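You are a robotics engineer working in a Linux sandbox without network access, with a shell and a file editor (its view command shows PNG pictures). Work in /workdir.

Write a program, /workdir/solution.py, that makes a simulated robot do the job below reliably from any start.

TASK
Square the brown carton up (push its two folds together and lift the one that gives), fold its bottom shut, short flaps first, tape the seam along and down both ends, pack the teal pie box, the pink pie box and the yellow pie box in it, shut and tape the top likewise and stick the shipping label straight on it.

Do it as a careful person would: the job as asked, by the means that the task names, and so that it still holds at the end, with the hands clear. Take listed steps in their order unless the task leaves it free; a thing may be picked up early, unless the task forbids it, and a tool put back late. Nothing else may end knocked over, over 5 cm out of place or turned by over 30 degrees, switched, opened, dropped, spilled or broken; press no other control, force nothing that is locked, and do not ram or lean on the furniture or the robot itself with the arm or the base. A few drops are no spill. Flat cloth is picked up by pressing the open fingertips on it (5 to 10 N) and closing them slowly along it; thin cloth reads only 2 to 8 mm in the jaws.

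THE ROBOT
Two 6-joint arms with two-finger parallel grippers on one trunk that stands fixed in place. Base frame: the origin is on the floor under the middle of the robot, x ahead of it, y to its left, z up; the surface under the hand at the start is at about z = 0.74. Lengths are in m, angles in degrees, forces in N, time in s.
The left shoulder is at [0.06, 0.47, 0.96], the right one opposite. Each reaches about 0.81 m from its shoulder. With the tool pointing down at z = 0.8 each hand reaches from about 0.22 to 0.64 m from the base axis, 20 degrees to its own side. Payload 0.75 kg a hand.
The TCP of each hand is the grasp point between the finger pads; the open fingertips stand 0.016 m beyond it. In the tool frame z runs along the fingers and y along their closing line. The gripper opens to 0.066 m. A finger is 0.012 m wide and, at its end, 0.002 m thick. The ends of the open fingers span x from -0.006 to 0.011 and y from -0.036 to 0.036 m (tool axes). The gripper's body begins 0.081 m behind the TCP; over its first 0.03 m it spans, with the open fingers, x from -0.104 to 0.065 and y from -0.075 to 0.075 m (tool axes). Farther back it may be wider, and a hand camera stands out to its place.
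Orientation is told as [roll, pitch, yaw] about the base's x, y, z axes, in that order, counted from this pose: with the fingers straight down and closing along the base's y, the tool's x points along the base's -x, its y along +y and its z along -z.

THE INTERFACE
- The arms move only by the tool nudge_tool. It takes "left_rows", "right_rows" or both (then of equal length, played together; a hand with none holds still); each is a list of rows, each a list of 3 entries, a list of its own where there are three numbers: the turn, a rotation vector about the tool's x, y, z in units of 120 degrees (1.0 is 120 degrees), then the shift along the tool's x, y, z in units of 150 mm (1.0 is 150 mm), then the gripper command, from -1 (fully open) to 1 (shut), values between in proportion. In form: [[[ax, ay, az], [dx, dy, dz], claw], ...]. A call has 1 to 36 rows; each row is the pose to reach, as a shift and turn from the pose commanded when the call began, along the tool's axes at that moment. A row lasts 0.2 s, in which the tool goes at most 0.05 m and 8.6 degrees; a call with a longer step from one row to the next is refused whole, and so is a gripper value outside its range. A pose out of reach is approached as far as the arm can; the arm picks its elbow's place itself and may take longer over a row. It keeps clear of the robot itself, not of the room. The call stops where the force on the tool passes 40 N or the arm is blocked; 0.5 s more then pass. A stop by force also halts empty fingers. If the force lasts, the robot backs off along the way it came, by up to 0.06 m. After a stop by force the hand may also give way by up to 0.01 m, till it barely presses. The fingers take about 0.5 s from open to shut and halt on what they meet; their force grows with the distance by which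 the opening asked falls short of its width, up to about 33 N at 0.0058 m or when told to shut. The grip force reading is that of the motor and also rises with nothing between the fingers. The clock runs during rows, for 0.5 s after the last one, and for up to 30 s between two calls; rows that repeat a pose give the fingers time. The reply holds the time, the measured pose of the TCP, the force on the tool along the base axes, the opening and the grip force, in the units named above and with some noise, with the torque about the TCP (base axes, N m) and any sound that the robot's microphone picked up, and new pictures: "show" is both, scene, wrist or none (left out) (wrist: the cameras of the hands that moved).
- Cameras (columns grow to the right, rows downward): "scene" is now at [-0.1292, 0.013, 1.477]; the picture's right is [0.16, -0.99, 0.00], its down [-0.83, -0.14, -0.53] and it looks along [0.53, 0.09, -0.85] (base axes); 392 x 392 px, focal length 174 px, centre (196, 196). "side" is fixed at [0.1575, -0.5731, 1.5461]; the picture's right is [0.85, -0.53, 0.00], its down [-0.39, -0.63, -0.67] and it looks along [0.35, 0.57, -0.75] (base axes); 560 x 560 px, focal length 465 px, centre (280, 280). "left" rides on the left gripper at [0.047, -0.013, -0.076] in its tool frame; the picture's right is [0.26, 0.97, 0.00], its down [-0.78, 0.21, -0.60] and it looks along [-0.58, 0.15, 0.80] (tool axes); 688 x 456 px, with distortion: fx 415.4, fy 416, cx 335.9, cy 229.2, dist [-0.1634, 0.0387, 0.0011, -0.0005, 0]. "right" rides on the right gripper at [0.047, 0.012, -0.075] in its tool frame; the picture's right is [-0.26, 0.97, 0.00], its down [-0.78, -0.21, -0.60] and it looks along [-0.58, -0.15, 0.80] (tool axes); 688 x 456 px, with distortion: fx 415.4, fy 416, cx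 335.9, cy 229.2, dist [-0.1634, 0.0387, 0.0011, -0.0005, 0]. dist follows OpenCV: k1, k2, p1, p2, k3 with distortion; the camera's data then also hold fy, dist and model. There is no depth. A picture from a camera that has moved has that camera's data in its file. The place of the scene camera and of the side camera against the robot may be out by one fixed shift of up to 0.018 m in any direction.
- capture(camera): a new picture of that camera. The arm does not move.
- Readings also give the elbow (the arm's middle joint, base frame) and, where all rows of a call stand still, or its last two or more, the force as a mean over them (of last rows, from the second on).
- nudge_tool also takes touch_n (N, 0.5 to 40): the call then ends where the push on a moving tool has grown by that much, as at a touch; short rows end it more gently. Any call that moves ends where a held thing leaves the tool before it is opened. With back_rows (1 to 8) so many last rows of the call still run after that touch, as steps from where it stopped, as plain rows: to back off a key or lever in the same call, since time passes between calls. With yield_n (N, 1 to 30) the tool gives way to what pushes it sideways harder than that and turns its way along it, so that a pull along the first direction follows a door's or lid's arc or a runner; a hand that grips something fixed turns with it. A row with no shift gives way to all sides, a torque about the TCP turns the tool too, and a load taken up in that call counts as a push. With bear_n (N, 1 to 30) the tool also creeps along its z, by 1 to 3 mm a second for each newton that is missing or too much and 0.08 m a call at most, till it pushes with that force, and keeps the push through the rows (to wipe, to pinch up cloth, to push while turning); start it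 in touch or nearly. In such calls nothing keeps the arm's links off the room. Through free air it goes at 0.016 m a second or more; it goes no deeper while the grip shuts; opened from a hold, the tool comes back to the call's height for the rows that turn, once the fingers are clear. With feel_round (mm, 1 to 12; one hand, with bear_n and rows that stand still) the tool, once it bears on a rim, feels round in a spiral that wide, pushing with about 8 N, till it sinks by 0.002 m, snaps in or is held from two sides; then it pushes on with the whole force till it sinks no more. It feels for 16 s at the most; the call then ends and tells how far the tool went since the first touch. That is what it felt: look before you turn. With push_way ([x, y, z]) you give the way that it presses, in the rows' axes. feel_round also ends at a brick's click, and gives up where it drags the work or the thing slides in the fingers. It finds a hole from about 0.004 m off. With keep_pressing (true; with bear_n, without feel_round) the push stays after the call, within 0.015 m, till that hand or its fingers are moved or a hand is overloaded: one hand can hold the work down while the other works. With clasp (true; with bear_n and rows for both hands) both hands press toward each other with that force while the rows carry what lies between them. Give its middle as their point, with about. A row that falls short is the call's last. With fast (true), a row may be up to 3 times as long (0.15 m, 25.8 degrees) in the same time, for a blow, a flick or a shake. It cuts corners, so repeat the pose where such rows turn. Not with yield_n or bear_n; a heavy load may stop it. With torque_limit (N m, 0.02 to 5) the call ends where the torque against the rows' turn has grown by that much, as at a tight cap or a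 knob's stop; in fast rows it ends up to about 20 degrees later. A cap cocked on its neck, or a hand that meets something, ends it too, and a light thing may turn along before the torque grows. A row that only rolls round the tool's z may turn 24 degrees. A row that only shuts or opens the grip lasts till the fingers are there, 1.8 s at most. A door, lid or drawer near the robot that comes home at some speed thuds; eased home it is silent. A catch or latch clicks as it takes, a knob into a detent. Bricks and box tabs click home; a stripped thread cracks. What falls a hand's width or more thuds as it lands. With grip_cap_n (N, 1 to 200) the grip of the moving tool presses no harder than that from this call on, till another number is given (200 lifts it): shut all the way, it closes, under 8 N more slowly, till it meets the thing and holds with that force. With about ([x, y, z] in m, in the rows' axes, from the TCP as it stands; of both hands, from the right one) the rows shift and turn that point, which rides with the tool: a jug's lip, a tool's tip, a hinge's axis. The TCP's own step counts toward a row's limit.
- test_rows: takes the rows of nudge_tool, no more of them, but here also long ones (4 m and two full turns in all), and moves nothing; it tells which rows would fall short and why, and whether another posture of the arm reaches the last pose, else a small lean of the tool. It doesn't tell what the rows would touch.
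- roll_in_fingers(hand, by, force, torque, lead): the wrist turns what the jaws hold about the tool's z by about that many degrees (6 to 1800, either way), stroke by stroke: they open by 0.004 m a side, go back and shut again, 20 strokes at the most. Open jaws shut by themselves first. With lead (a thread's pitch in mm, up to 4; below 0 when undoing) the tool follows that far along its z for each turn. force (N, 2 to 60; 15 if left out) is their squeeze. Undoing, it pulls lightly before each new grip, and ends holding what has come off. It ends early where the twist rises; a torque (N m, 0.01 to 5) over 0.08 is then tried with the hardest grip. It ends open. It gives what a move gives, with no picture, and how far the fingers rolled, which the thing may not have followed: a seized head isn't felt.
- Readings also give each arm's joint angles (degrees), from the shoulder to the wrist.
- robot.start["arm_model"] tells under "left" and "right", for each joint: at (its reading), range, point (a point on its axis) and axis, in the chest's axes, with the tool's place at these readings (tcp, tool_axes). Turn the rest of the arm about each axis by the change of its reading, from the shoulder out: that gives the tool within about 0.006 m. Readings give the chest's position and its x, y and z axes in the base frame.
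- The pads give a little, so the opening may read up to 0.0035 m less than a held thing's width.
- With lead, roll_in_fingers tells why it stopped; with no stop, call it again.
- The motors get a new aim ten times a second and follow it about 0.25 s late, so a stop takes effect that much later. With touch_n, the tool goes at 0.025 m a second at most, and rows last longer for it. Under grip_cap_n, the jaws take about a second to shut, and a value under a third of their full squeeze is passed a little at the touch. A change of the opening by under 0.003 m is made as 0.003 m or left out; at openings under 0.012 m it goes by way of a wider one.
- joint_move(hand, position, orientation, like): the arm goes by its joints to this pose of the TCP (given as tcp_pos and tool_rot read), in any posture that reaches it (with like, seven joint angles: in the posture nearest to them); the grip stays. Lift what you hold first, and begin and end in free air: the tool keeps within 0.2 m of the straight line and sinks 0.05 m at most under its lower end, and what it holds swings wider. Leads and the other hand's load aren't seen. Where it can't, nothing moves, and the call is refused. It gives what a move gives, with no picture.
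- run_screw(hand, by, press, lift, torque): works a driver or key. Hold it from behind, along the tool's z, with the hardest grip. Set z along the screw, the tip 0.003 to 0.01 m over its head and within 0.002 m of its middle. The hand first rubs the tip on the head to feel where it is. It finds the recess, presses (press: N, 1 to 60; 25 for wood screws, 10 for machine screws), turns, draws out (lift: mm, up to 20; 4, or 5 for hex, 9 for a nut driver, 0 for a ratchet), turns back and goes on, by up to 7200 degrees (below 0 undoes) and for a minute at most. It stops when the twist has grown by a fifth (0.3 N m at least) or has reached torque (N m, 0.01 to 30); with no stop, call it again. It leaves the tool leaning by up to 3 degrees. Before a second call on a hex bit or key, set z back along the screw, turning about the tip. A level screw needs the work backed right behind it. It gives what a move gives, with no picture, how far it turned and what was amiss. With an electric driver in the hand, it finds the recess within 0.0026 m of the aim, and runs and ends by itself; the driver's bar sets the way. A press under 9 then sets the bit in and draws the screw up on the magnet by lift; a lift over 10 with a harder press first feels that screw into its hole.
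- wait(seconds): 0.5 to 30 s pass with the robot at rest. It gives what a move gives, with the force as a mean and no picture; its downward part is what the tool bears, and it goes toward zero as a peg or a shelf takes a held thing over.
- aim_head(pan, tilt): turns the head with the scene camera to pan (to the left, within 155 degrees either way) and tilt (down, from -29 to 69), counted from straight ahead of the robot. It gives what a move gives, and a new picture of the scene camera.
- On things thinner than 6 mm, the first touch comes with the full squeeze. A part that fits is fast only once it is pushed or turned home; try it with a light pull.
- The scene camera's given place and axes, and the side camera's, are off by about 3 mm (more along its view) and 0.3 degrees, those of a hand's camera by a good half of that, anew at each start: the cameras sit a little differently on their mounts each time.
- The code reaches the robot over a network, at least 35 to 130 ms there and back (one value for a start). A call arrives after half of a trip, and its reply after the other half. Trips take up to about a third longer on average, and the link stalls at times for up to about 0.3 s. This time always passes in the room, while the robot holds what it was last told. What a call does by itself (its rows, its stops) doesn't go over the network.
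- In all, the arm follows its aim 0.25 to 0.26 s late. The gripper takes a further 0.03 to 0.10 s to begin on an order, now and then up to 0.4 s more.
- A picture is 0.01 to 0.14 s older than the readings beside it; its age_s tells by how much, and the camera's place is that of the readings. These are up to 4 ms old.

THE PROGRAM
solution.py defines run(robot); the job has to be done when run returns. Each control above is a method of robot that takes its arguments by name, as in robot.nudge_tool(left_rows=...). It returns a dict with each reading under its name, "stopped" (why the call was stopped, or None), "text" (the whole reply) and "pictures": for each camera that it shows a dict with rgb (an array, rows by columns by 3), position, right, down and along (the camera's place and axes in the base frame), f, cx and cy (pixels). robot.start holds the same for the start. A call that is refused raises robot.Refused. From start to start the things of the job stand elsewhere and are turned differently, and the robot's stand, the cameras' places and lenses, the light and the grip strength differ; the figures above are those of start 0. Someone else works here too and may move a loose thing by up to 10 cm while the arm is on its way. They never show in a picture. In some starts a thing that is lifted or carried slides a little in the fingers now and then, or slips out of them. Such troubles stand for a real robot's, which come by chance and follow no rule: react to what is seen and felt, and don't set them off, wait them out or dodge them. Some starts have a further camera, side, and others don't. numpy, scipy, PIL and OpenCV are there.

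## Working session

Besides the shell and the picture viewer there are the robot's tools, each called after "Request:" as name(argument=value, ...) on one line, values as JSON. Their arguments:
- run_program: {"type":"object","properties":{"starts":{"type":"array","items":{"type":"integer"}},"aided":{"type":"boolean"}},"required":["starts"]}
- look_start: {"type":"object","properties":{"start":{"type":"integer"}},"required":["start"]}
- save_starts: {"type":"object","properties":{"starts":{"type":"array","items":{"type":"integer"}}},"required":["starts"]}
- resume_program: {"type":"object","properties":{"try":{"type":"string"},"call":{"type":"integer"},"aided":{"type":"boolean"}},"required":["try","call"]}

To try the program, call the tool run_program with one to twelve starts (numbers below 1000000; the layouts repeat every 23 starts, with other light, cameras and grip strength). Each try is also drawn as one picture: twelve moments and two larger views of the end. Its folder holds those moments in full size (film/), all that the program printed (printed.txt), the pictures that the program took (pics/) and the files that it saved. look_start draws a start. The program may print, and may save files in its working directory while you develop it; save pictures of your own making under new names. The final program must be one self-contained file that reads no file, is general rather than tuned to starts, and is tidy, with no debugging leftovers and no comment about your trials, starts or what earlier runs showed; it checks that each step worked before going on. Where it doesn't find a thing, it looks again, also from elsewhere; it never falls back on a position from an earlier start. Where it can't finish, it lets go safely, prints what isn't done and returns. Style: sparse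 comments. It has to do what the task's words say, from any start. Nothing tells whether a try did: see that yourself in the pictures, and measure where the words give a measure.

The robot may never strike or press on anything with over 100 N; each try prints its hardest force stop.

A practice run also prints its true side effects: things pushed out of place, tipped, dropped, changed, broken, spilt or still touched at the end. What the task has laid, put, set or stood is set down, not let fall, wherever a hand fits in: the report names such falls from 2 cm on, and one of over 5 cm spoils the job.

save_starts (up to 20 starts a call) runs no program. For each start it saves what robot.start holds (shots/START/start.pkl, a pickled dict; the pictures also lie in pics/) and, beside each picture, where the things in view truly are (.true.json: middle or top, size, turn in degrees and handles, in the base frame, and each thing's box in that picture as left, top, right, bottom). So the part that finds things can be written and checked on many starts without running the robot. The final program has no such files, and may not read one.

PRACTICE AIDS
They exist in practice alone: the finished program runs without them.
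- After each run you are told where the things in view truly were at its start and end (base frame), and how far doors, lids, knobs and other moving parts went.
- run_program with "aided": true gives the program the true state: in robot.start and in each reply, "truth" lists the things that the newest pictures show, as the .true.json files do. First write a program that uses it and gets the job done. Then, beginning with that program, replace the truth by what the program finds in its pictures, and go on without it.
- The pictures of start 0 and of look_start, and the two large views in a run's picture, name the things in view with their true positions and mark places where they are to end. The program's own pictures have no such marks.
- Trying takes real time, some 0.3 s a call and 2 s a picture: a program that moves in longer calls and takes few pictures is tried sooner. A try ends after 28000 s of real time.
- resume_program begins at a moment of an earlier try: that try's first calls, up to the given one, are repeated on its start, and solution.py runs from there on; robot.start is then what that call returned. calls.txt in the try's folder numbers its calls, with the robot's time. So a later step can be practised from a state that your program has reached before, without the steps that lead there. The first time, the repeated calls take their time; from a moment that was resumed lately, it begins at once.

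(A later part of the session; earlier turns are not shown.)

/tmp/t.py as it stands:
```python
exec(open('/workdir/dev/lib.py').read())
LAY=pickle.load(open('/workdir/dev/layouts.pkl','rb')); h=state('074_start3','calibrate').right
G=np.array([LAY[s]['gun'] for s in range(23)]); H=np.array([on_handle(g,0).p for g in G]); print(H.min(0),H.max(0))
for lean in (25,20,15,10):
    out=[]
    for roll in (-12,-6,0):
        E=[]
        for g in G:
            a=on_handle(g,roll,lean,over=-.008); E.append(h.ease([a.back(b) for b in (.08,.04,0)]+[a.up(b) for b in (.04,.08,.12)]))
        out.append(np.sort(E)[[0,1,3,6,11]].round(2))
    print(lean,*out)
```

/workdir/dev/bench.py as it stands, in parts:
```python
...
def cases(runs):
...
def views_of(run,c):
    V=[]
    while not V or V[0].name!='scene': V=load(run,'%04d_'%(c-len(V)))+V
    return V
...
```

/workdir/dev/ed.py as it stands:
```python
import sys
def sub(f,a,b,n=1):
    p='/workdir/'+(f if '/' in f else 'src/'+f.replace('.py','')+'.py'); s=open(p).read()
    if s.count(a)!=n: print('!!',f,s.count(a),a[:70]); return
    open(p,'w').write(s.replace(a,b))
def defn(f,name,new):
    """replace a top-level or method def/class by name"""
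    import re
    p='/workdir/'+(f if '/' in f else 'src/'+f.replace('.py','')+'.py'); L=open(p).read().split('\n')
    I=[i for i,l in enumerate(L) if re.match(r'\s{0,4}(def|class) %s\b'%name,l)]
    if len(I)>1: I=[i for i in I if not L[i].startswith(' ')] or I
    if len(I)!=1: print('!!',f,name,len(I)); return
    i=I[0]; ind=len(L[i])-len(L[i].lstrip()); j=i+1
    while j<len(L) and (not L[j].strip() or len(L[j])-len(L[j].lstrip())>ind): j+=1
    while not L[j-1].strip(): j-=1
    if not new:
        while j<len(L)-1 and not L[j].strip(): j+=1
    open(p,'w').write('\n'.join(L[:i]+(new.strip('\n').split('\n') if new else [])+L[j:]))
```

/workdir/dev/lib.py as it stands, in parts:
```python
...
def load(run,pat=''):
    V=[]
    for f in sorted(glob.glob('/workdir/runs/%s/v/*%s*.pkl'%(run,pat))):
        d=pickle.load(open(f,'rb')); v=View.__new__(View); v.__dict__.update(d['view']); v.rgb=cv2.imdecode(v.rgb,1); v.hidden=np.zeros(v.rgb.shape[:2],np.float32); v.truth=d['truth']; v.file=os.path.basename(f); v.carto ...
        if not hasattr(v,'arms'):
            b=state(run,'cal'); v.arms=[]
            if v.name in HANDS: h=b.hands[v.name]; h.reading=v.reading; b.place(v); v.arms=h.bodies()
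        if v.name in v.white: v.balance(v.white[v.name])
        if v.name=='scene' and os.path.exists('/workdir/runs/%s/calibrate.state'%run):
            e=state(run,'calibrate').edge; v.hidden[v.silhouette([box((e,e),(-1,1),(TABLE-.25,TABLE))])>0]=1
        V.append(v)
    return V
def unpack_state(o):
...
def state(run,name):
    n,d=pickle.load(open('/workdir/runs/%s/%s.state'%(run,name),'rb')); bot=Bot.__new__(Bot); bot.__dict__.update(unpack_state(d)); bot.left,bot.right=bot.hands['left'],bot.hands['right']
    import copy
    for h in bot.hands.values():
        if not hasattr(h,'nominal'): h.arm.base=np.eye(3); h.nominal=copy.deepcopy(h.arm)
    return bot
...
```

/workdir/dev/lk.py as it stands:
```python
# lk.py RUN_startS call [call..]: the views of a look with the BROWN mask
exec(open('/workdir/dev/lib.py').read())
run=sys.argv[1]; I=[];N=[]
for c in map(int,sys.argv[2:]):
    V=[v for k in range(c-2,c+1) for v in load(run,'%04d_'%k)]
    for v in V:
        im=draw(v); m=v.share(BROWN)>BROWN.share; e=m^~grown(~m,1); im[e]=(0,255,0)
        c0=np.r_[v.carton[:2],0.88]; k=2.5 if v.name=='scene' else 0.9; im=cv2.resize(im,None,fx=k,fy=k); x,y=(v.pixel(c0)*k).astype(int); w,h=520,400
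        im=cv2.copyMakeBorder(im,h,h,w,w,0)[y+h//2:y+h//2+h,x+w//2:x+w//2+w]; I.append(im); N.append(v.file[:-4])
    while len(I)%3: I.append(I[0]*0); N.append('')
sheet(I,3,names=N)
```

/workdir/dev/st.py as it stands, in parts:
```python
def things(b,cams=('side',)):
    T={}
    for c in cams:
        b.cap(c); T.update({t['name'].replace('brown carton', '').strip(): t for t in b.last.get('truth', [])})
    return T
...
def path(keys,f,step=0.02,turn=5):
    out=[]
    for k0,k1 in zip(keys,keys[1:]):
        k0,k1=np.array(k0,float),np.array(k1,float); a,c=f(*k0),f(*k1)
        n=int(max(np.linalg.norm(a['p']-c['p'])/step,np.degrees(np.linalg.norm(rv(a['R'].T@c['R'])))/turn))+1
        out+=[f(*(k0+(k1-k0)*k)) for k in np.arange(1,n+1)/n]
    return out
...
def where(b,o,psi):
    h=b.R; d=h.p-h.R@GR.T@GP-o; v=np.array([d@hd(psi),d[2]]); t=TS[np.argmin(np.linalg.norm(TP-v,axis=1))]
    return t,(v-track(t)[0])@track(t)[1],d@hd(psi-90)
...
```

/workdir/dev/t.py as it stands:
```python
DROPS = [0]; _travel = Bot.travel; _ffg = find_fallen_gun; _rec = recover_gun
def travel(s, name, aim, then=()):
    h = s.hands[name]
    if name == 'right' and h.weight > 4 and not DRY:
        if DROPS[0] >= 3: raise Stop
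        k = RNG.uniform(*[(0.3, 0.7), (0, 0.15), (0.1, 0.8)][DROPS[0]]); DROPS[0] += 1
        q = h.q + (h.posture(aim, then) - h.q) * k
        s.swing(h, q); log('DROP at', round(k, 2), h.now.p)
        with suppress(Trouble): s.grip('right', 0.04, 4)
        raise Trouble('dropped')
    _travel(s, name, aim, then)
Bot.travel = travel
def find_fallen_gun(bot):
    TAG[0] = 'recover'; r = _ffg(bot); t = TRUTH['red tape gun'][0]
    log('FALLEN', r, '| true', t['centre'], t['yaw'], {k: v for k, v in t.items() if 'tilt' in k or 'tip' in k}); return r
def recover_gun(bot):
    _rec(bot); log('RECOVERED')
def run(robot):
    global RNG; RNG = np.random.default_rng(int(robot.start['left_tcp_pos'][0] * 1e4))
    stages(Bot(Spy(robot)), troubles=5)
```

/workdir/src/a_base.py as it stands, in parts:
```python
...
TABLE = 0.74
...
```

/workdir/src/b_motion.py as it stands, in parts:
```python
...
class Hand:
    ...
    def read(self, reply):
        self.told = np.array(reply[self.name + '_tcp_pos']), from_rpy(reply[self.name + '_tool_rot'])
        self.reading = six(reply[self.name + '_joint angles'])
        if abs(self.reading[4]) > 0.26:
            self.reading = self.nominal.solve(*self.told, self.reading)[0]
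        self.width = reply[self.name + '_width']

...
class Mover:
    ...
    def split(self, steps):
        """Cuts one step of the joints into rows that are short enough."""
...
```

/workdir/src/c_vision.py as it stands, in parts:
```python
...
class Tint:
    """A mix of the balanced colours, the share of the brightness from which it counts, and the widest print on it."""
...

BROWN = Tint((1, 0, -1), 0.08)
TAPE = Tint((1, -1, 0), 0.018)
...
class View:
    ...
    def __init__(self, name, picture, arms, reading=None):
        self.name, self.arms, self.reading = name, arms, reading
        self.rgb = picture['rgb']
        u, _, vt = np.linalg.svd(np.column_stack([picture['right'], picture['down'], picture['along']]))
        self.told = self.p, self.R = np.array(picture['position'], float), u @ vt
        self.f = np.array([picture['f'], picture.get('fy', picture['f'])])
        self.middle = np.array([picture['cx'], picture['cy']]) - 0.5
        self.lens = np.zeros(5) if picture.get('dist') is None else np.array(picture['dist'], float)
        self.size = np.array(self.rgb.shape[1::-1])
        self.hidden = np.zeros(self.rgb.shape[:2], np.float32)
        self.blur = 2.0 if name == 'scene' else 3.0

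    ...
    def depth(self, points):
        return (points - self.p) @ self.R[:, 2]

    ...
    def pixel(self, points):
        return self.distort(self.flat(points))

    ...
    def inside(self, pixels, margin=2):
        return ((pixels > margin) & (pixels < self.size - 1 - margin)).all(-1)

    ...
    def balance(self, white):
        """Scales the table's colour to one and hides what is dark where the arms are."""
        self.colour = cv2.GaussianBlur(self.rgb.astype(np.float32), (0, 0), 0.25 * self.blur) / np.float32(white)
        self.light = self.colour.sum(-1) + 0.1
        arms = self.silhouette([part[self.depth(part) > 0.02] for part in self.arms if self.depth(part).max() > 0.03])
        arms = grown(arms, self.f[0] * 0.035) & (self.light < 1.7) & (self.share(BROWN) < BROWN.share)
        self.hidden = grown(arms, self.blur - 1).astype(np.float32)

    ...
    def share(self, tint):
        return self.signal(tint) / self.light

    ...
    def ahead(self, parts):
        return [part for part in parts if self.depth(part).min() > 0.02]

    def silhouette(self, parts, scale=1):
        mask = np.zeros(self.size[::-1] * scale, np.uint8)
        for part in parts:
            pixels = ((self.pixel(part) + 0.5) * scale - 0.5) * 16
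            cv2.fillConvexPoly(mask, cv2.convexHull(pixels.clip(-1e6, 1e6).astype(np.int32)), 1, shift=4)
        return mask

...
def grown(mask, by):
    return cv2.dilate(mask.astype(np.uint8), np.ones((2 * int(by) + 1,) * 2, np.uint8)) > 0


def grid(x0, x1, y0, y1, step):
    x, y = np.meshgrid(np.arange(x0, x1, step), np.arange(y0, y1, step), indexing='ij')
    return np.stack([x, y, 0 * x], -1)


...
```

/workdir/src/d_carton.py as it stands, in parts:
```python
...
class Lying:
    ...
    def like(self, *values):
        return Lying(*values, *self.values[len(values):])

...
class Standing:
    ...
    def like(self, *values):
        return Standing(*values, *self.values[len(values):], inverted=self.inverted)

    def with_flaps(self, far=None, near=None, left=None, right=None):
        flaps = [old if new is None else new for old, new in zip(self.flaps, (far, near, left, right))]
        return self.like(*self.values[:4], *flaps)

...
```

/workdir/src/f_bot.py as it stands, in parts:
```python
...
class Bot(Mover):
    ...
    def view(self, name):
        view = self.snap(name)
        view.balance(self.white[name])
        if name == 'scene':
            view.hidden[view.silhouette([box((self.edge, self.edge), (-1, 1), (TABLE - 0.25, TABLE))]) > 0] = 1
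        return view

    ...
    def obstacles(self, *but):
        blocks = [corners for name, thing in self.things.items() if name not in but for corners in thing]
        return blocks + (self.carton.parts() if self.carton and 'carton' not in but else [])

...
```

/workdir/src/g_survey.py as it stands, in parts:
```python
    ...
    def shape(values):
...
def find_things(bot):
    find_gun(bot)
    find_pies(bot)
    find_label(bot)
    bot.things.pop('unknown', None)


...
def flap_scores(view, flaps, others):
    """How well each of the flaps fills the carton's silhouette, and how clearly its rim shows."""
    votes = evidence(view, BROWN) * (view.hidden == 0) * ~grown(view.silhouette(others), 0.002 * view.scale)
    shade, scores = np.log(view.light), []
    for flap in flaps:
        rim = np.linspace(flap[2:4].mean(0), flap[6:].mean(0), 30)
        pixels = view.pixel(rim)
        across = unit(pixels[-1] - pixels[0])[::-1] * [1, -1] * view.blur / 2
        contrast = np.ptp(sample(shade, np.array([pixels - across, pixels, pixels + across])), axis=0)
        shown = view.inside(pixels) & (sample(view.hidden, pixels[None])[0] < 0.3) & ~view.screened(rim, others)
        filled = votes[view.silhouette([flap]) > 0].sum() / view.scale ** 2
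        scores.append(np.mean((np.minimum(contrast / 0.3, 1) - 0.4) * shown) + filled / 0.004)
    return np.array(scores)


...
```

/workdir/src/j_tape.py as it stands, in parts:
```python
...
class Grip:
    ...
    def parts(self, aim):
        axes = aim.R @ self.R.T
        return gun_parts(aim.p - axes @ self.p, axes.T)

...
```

View /tmp/m.png

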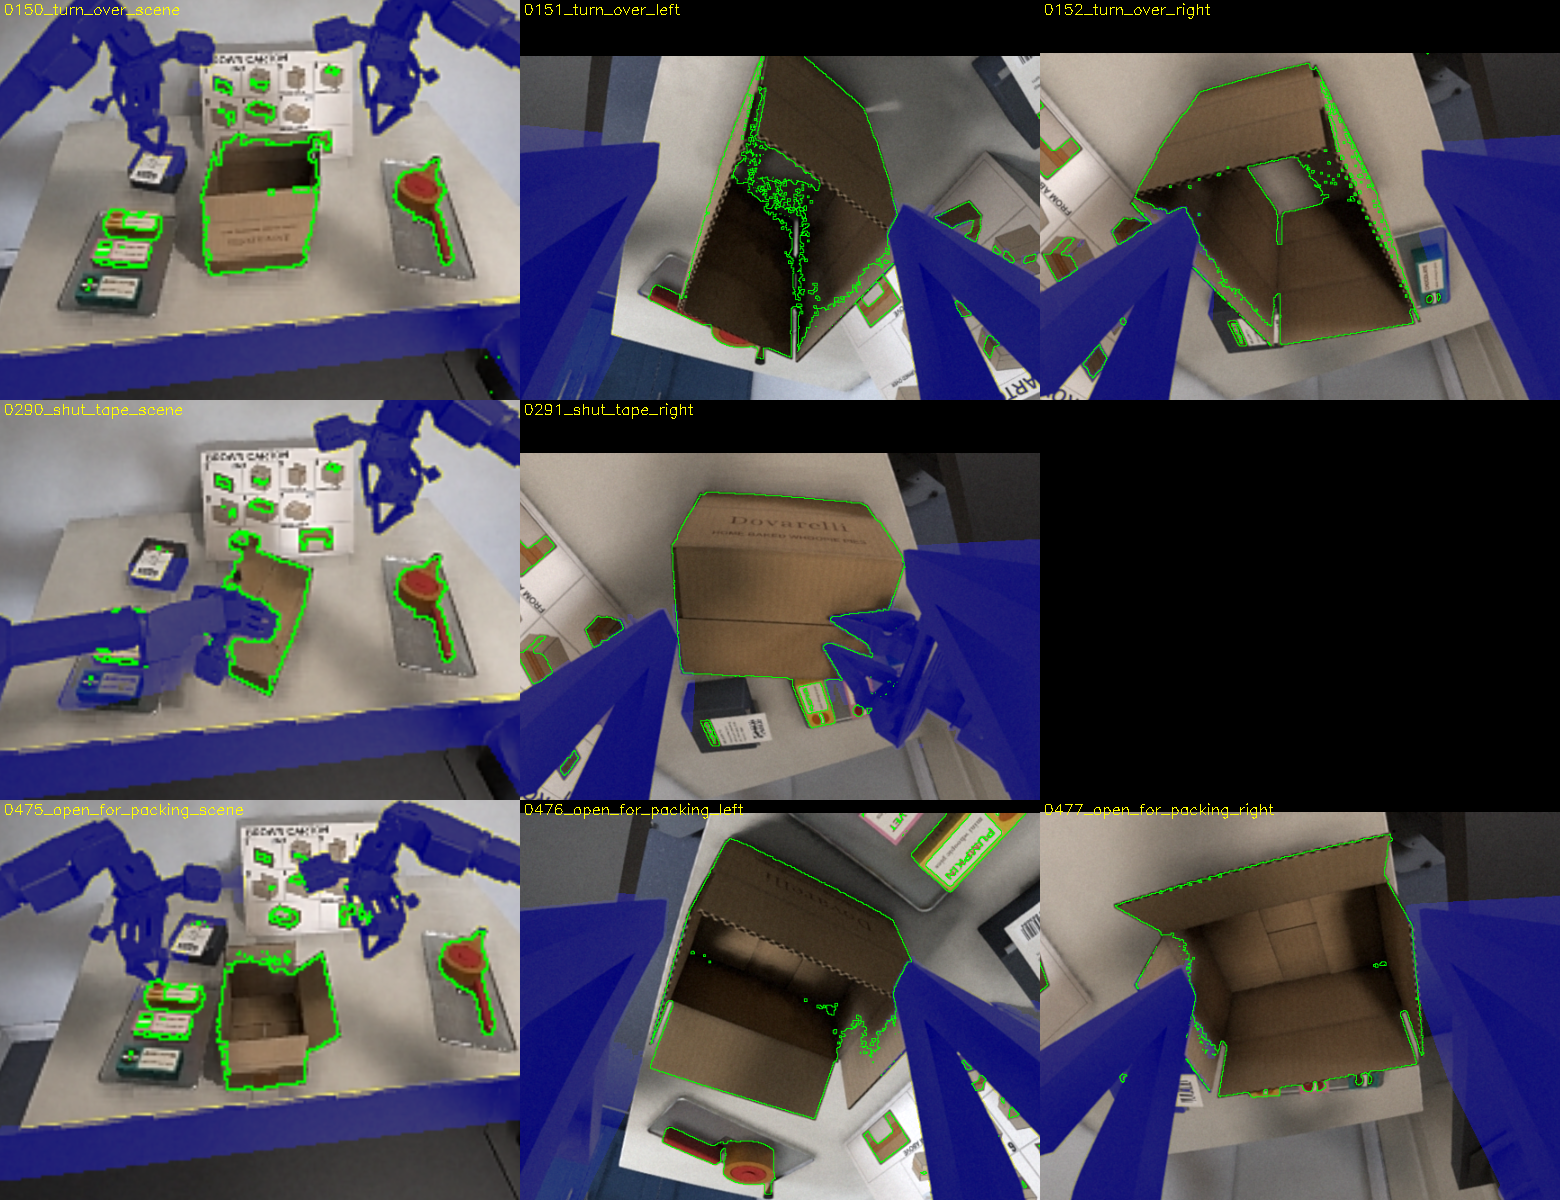

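```bash
cd /workdir && cat dev/bench.py; for s in $(seq 0 22); do for d in $(ls -d runs/*_start$s | sort -r); do n=$(ls $d/v 2>/dev/null | grep -c -E "turn_over|pack|top_sh"); [ $n -gt 0 ] && echo -n "${d#runs/}:$n "; done | cut -d' ' -f1-3 | tr '\n' ' '; done; du -sh runs; df -h /workdir | tail -1; ls shots | wc -l
```

```text
exec(open('/workdir/dev/lib.py').read())
import re
PAR=eval(os.environ.get('PAR','0'))
def cases(runs):
    out=[]
    for run in runs:
        L=open('/workdir/runs/%s/log.txt'%run).read(); b=state(run,'calibrate'); al=None
        if not hasattr(b,'align'):
            t=[v.truth['C'][0] for v in load(run,'calibrate_scene') if 'C' in v.truth][0]; al=(np.r_[t['centre'][:2],0],b.carton.yaw-t['yaw'],np.r_[b.carton.values[:2],0])
        for m in re.finditer(r'c(\d+) look (\S+) s\S* \| exp (.*?) \| got (.*?) \| true (.*)',L):
            if 'None' in m[5]: continue
            e,t=[np.array([float(x) for x in m[i].split()]) for i in (3,5)]; e[:2]/=1e3; t[:2]/=1e3; t=t[:-1]; c=int(m[1])
            if len(e)!=len(t): continue
            if al: t[:2]=(about(Z,al[1])@(np.r_[t[:2],0]-al[0])+al[2])[:2]; t[2]+=al[1]
            inv=m[2] in ('turn_over','bottom_shorts','bring_to_work','shut_tape')
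            out.append((run,c,m[2],Lying(*e) if len(e)==4 else Standing(*e,inverted=inv),t))
    return out
def views_of(run,c):
    V=[]
    while not V or V[0].name!='scene': V=load(run,'%04d_'%(c-len(V)))+V
    return V
if __name__=='__main__':
    E=[]
    for run,c,tag,g,t in cases(sys.argv[1:]):
        if norm(t[:2]-g.values[:2])>.05: continue
        s,C=recognise(views_of(run,c),g); e=np.r_[(np.array(C.values)-t)*np.r_[1e3,1e3,np.ones(len(t)-2)],np.zeros(8-len(t))]; E.append(np.r_[e,s])
        if (abs(e)>[4,4,2,3,6,6,12,12]).any() or s<.5: print(run[1:3]+'_'+run[9:],c,tag[:9],'%.2f'%s,*np.nan_to_num(e).round().astype(int))
    print('rms',np.sqrt(np.nanmean(np.square(E),0)).round(2),len(E))
080_start0:41 078_start0:48 069_start0:4 080_start1:41 078_start1:42 073_start1:45 078_start2:41 069_start2:4  083_start3:4 082_start3:4 081_start3:4 086_start4:4 083_start4:4 080_start4:4 078_start5:41 073_start5:4  080_start6:58 074_start6:29  084_start7:4 080_start7:4 074_start7:31 075_start8:38  084_start9:4 083_start9:4 082_start9:4 086_start10:4 081_start10:4 080_start10:41 085_start11:50  085_start12:41 075_start12:38  085_start13:41 073_start13:4  085_start14:41  077_start15:41 076_start15:25 075_start15:4 086_start16:4 085_start16:20  077_start17:52 076_start17:17 075_start17:38 085_start18:41  078_start19:41 077_start19:4 076_start19:4 076_start20:38  085_start21:41  086_start22:4 085_start22:41 073_start22:57 7.6G	runs
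/dev/vda        252G  9.4G   72G  12% /
23
```

```bash
cd /workdir && echo "080_start0 080_start1 078_start2 083_start3 086_start4 078_start5 080_start6 074_start7 075_start8 084_start9 080_start10 085_start11 085_start12 085_start13 085_start14 077_start15 085_start16 077_start17 085_start18 078_start19 076_start20 085_start21 085_start22" > dev/best.txt; cat > /tmp/sh.py <<'EOF'
__name__='x'; exec(open('/workdir/dev/bench.py').read())
for run in open('/workdir/dev/best.txt').read().split():
    S={n:([],[]) for n in ('scene','left','right')}; b=state(run,'find_things')
    for _,c,tag,g,t in cases([run])[2::3]:
        t=np.where(np.isnan(t),g.values,t); parts=g.like(*t).parts()
        for v in views_of(run,c):
            sil=v.silhouette(v.ahead(parts))>0; sh=v.share(BROWN)
            P=grid(b.edge+.02,.68,-.55,.35,.006).reshape(-1,3)+Z*TABLE; px=v.pixel(P); px=px[v.inside(px)&(v.depth(P)>.1)].astype(int)
            bad=grown(sil|(v.silhouette(v.ahead(b.obstacles('robot','table','leaflet','carton')))>0)|(v.hidden>0),.02*v.scale); px=px[~bad[px[:,1],px[:,0]]]
            S[v.name][0].append(sh[px[:,1],px[:,0]]); S[v.name][1].append(sh[~grown(~sil|(v.hidden>0),.004*v.scale+1)&(v.light>.8)][::5])
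    print(run[9:].ljust(2),' | '.join('T %s C %s'%(' '.join('%4.0f'%x for x in np.percentile(np.concatenate(a),[2,50,98])*1e3),' '.join('%3.0f'%x for x in np.percentile(np.concatenate(c),[3,10,50])*1e3)) for a,c in S.values()))
EOF
python3 /tmp/sh.py
```

```text
0  T  -13   -1   21 C  38 117 152 | T   -9    3   26 C  17 133 160 | T  -10    4   18 C  21 121 152
1  T   -5    5   31 C  38 121 162 | T   -4    3   30 C  14 130 167 | T   -4    3   15 C  35 131 159
2  T   -9    1   15 C  43 112 147 | T  -10   -0   22 C  85 130 159 | T   -6   -2    6 C  47 124 144
3  T   -8    1   16 C  99 117 145 | T   -6    2   11 C 113 130 157 | T   -5    0   13 C 111 131 151
4  T  -10   -1  165 C 102 128 159 | T  -22    3  222 C 127 136 154 | T  -15   -5  292 C 133 144 155
5  T   -7   -0   17 C   5 104 150 | T   -4   -0   26 C  16 137 158 | T   -4   -1   12 C  22 128 152
6  T  -10    4   19 C  62 111 148 | T  -11   -2   10 C  52 116 157 | T  -12   -6   12 C  56 120 143
7  T  -22    3   18 C  66  85 128 | T  -10    2   14 C  89 105 159 | T  -19   -9   15 C  79 109 140
8  T  -11   -2   15 C  45 115 150 | T   -8    1   19 C  44 124 153 | T   -6    4   16 C  70 123 148
9  T  -12    2   17 C  93 116 144 | T   -3    3   10 C 117 130 158 | T   -9   -1   20 C 110 126 144
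10 T   -7    1   11 C  66 113 143 | T   -8   -1    8 C  82 126 148 | T   -7   -1    8 C 103 123 142
11 T  -17    6   25 C  49  94 137 | T  -13    2   16 C  38 109 148 | T  -21   -4   23 C  43 107 140
12 T   -6    1   14 C  39 115 148 | T  -10    0   22 C  48 125 154 | T   -8   -3    8 C  67 124 145
13 T  -15    3   15 C  50  93 127 | T  -22   -3    6 C  44  96 142 | T  -13   -5   16 C  84 111 137
14 T  -23   -0   10 C  64  98 128 | T  -18    1   13 C  62 109 152 | T  -13   -2   12 C  49 113 140
15 T  -14   -1   15 C  73 115 148 | T   -9   -2   18 C  42 117 149 | T   -5    2   14 C  52 126 151
16 T  -16    7   21 C  74  93 130 | T  -22   -2   12 C  72  92 149 | T  -33  -11   20 C  82 104 137
17 T  -10   -1   11 C  11 101 144 | T  -16   -7   10 C   3 119 147 | T   -3    1    9 C  19 122 146
18 T  -11   -2   12 C   9 108 150 | T   -7   -3   23 C  46 141 161 | T   -4    0   11 C  19 125 152
19 T   -5    1   18 C  12 108 146 | T   -9   -1   19 C  22 133 153 | T   -3    0   10 C  27 129 150
20 T  -14   -2   16 C  64 110 142 | T   -5    2   15 C  80 124 155 | T  -10   -3   12 C  47 123 145
21 T  -10   -3   16 C  60 119 154 | T   -9   -1   22 C  46 126 160 | T  -10   -4    7 C  40 123 149
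22 T  -14   -1   40 C  50 118 151 | T  -10   -0   24 C  47 129 161 | T  -20   -2   21 C  63 131 153
```

```bash
cd /workdir && sed -i 's/^def cases(runs):/exec(os.environ.get("PRE",""))\ndef cases(runs):/' dev/bench.py && export OMP_NUM_THREADS=1 && (for t in 0.08 0.058; do PRE="BROWN=Tint((1,0,-1),$t)" python3 dev/bench.py $(cat dev/best.txt) > /tmp/b$t.txt 2>&1 & done; wait); wc -l /tmp/b0.08.txt /tmp/b0.058.txt; cat /tmp/b0.08.txt; echo; cat /tmp/b0.058.txt
```

```text
  23 /tmp/b0.08.txt
  14 /tmp/b0.058.txt
  37 total
80_1 562 shut_tape -0.28 -12 -19 22 0 42 -1 0 8
86_4 238 shut_tape 0.70 2 -1 -1 3 0 0 -1 -1
86_4 290 recover 0.55 3 -2 0 -1 -52 -51 -88 -88
86_4 308 recover 0.57 4 -1 0 -1 -53 -53 -89 -87
86_4 325 recover 0.57 4 -1 0 -1 -53 -53 -89 -87
78_5 327 shut_tape 0.86 4 -1 0 0 0 0 -1 -1
74_7 389 pack_pies 0.70 -3 0 0 0 2 0 24 2
84_9 413 shut_tape 0.79 1 1 0 0 -48 0 -1 -1
85_11 538 top_short 0.87 1 -1 0 0 1 0 19 1
85_13 638 stick_lab 0.85 0 0 0 -1 -20 0 -1 -1
85_14 670 stick_lab 0.85 -1 1 0 -1 -20 0 -1 -1
77_15 211 bring_to_ 0.77 2 -2 0 0 1 0 14 0
85_16 152 turn_over 0.51 -2 1 1 0 14 2 0 -1
85_16 291 shut_tape 0.56 -4 -5 0 1 -4 -2 -1 -1
85_16 437 open_for_ 0.79 -1 -2 0 0 0 0 21 2
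85_16 456 open_for_ 0.77 -2 0 1 0 -2 2 21 2
85_16 477 open_for_ 0.76 -1 0 0 0 -2 2 25 0
77_17 114 square_up 0.75 -9 -1 0 3 0 0 0 0
77_17 687 stick_lab 0.84 0 2 0 0 -20 0 -1 -1
77_17 714 stick_lab 0.52 2 0 0 0 -20 0 -1 -1
78_19 253 shut_tape 0.78 2 -4 0 1 0 1 -1 -1
78_19 334 shut_tape 0.80 4 -3 0 0 0 0 -1 -1
rms [1.46 1.6  0.95 0.54 4.95 3.89 6.72 6.25 0.83] 617

80_1 562 shut_tape -0.27 -12 -20 20 0 43 -1 0 8
86_4 114 square_up 0.83 -4 1 0 0 0 0 0 0
86_4 238 shut_tape 0.74 3 -1 -1 4 0 0 -1 -1
86_4 290 recover 0.57 3 -2 0 -1 -55 -53 -87 -87
86_4 308 recover 0.59 4 -1 0 -1 -53 -53 -89 -87
86_4 325 recover 0.57 4 -1 0 -1 -53 -53 -89 -87
78_5 327 shut_tape 0.86 4 -1 0 0 0 0 -1 -1
84_9 413 shut_tape 0.81 0 1 0 0 -48 0 -1 -1
85_13 638 stick_lab 0.88 0 1 0 -1 -20 0 -1 -1
77_15 211 bring_to_ 0.79 2 -2 0 0 1 0 14 0
77_17 114 square_up 0.73 -9 -1 0 3 0 0 0 0
77_17 687 stick_lab 0.87 0 1 0 0 -20 0 -1 -1
77_17 714 stick_lab 0.55 2 0 0 0 -20 0 -1 -1
rms [1.44 1.55 0.89 0.54 4.93 3.92 6.39 6.23 0.86] 617
```

```bash
cd /workdir && export OMP_NUM_THREADS=1; (PRE="BROWN=Tint((1,0,-1),0.048)" python3 dev/bench.py $(cat dev/best.txt) > /tmp/b3.txt 2>&1 &) ; grep -E "^c(290|308|325) look" runs/086_start4/log.txt | sed 's/ s[0-9.,-]* / /'; grep -E -B3 -A3 "^c413 look" runs/084_start9/log.txt | cut -c1-200; grep -n "BROWN" src/*.py | grep -v "^src/[ceg]_" | cut -c1-170; sed -i 's/^BROWN = Tint((1, 0, -1), 0.08)/BROWN = Tint((1, 0, -1), 0.058)/' src/c_vision.py; python3 dev/lk.py 084_start9 413; cp /tmp/m.png /tmp/a.png; python3 dev/lk.py 086_start4 290; python3 -c "
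import cv2,numpy as np; cv2.imwrite('/tmp/m.png',np.vstack([cv2.imread('/tmp/a.png'),cv2.imread('/tmp/m.png')]))"
```

```text
c290 look recover | exp 399 -116 149 88 53 52 89 89 | got 399 -116 149 87 54 50 89 89 | true 397 -117 149 88 53 53 89 89 1.00
c308 look recover | exp 399 -116 149 87 54 50 89 89 | got 399 -116 149 87 54 50 89 89 | true 397 -117 149 88 53 53 89 89 1.00
c325 look recover | exp 399 -116 149 87 54 50 89 89 | got 399 -116 149 87 54 50 89 89 | true 397 -117 149 88 53 53 89 89 1.00
c381 look shut_tape s0.85 | exp 436 -132 156 87 90 90 89 89 | got 459 -123 169 88 90 90 89 89 | true 459 -123 169 88 90 90 90 90 1.00
c394   touch {'r': 0.0}
c400 RAMP flip 3:-0/-0 4:0/-0 5:1/1 6:3/1 7:6/3 8:16/5
c413 look shut_tape s0.82,0.79 | exp 459 -123 169 88 90 90 89 89 | got 478 -120 176 88 42 90 89 89 | true 477 -121 176 88 90 90 90 90 1.00
src/j_tape.py:59:        closer = fit(lying_gun, bot.gun, (0.006, 0.006, 2), [bot.view('right')], BROWN, (0.012, 0.006, 0.003))
```

View /tmp/m.png

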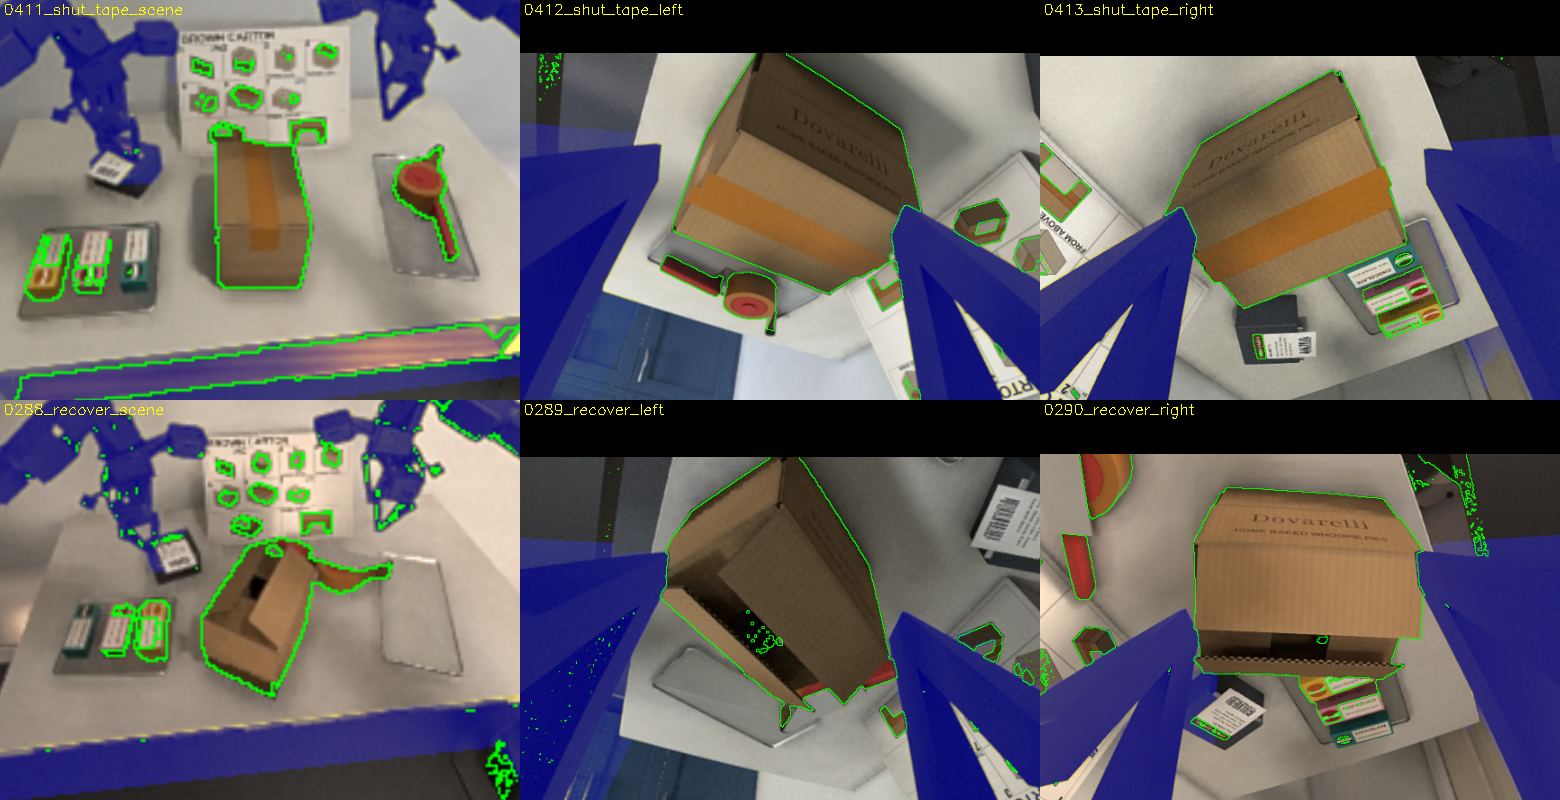

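```bash
cd /workdir && tail -1 /tmp/b3.txt; cat > /tmp/e.py <<'EOF'
exec(open('/workdir/dev/ed.py').read())
sub('c_vision',"BROWN = Tint((1, 0, -1), 0.058)","BROWN = Tint((1, 0, -1), 0.06)")
sub('c_vision',"(self.share(BROWN) < BROWN.share)","(self.share(BROWN) < 0.08)")
sub('c_vision',"        self.hidden = np.zeros(self.rgb.shape[:2], np.float32)\n","        self.hidden, self.clutter = np.zeros(self.rgb.shape[:2], np.float32), []\n")
sub('f_bot',"        view.balance(self.white[name])\n","        view.balance(self.white[name])\n        view.clutter = view.ahead(self.things.get('gun', []) + self.things.get('yellow', []))\n")
sub('g_survey',"~grown(view.silhouette(others), 0.002","~grown(view.silhouette(others + view.clutter), 0.002")
sub('dev/lib.py',"        V.append(v)\n","        if 'clutter' not in d['view'] or not v.clutter:\n            th=state(run,'find_things').things if os.path.exists('/workdir/runs/%s/find_things.state'%run) else {}; v.clutter=v.ahead(th.get('gun',[])+th.get('yellow',[]))\n        V.append(v)\n")
sub('dev/bench.py',"'bring_to_work','shut_tape')","'bring_to_work','shut_tape','recover')")
EOF
python3 /tmp/e.py; export OMP_NUM_THREADS=1; python3 dev/bench.py 084_start9 085_start16 085_start13 085_start14 077_start17 074_start7 086_start4; cat /tmp/b3.txt | tail -14; sed -n 60,103p src/l_label.py; ./b.sh dev/t.py
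```

```text
84_9 413 shut_tape 0.81 1 1 0 0 -48 0 -1 -1
85_16 291 shut_tape 0.60 -3 -4 0 1 -4 -2 -1 -1
85_13 638 stick_lab 0.88 0 0 0 -1 -20 0 -1 -1
85_14 670 stick_lab 0.87 -2 1 0 -1 -20 0 -1 -1
77_17 114 square_up 0.77 -9 -1 0 3 0 0 0 0
77_17 687 stick_lab 0.86 0 1 0 0 -20 0 -1 -1
77_17 714 stick_lab 0.55 2 0 0 0 -20 0 -1 -1
86_4 238 shut_tape 0.73 2 -1 -1 3 0 0 -1 -1
rms [1.54 1.45 0.39 0.63 5.14 1.4  1.61 1.24 0.83] 157
            break
        bot.travel('left', aside)
    else:
        raise Trouble('the label could not be brought over the carton')
    bot.left.carry()
    keys = [(0.022, 0.09), (0.024, 0.068), (0.034, 0.045), (0.041, 0.025), (0.043, 0.009)]
    bot.go(left=laying(*keys[0]))
    bot.settle('left')
    bot.follow(left=sweep_of(laying, keys, 0.006))
    press_label(bot, -0.04, LABEL_OFF)
    press_label(bot, -0.015, LABEL_OFF, 6)
    bot.go(hold=1, left=laying(0.043, 0.011, 0.006))
    bot.go(step=0.008, left=laying(0.085, 0.012, 0.006))
    bot.go(left=laying(0.15, 0.08, 0.03))
    bot.withdraw(0.04, right=0.02 * Z)


def label_on_top(bot):
    """The label's middle (along, far) and its turn on the carton, or None."""
    views = look(bot, *HANDS)
    carton = bot.carton
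    ahead = int(carton.yaw) - 180
    kind = Kind('label', lambda values: label_parts((*values, carton.top[2] + BOARD / 2)), PAPER, range(ahead - 30, ahead + 31, 10))
    place = find(views[1], kind, carton.top, 0.11)
    if place is None:
        return None
    middle = np.r_[place[:2], 0] + heading(place[2]) * LABEL_LENGTH / 2 - carton.top
    return middle @ carton.a, middle @ carton.far, nearest(place[2] - carton.yaw, 0, 180)


def stick_label(bot):
    place = label_on_top(bot)
    if place is None:
        lay_label(bot, take_label(bot))
        place = label_on_top(bot)
    need(place is not None, 'the label is not on the carton')
    bot.travel('left', AWAY['left'])
    for along in np.linspace(-0.047, 0.047, 6):
        press_label(bot, place[0] + along, min(place[1], 0.045))
    bot.withdraw(0.04, right=0.02 * Z)
    place = label_on_top(bot)
    need(place is not None and abs(place[2]) < 8, 'the label is not straight')
```

```bash
cd /workdir && cat /tmp/b3.txt | tail -14; cat > /tmp/q.py <<'EOF'
__name__='x'; exec(open('/workdir/dev/bench.py').read())
for run,cc in (('084_start9',413),('084_start9',381),('085_start13',638)):
  for _,c,tag,g,t in cases([run]):
    if c!=cc: continue
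    C=g.like(*t); A=[30,36,42,48,54,62,70,80,86,88,90]; ch=[C.with_flaps(a).parts() for a in A]; tu=[p.pop(1) for p in ch]
    for v in views_of(run,c): print(run,v.name[0],flap_scores(v,tu,ch[0]).round(2))
EOF
python3 /tmp/q.py
```

```text
084_start9 s [ 0.11  0.41  0.33  0.1  -0.06 -0.15 -0.21 -0.23 -0.23 -0.29 -0.33]
084_start9 l [-0.   -0.02 -0.07 -0.13 -0.21 -0.17  0.03 -0.03 -0.03 -0.06 -0.09]
084_start9 r [-2.14 -1.23 -0.13 -0.47 -0.53 -0.53 -0.38 -0.36 -0.29 -0.31 -0.34]
084_start9 s [ 0.14 -0.2  -0.25 -0.4  -0.62 -0.59 -0.59 -0.5  -0.43 -0.41 -0.35]
084_start9 l [-0.09 -0.27 -0.31 -0.35 -0.32 -0.18 -0.14  0.01  0.02 -0.01 -0.04]
084_start9 r [-2.31 -1.37 -0.11 -0.42 -0.49 -0.47 -0.16 -0.34 -0.33 -0.31 -0.34]
085_start13 s [-0.68 -0.64 -0.69 -0.71 -0.4  -0.56 -0.54 -0.37 -0.35 -0.35 -0.35]
085_start13 r [-2.11 -1.33  0.04 -0.41 -0.43 -0.41  0.06 -0.33 -0.33 -0.33 -0.35]
```

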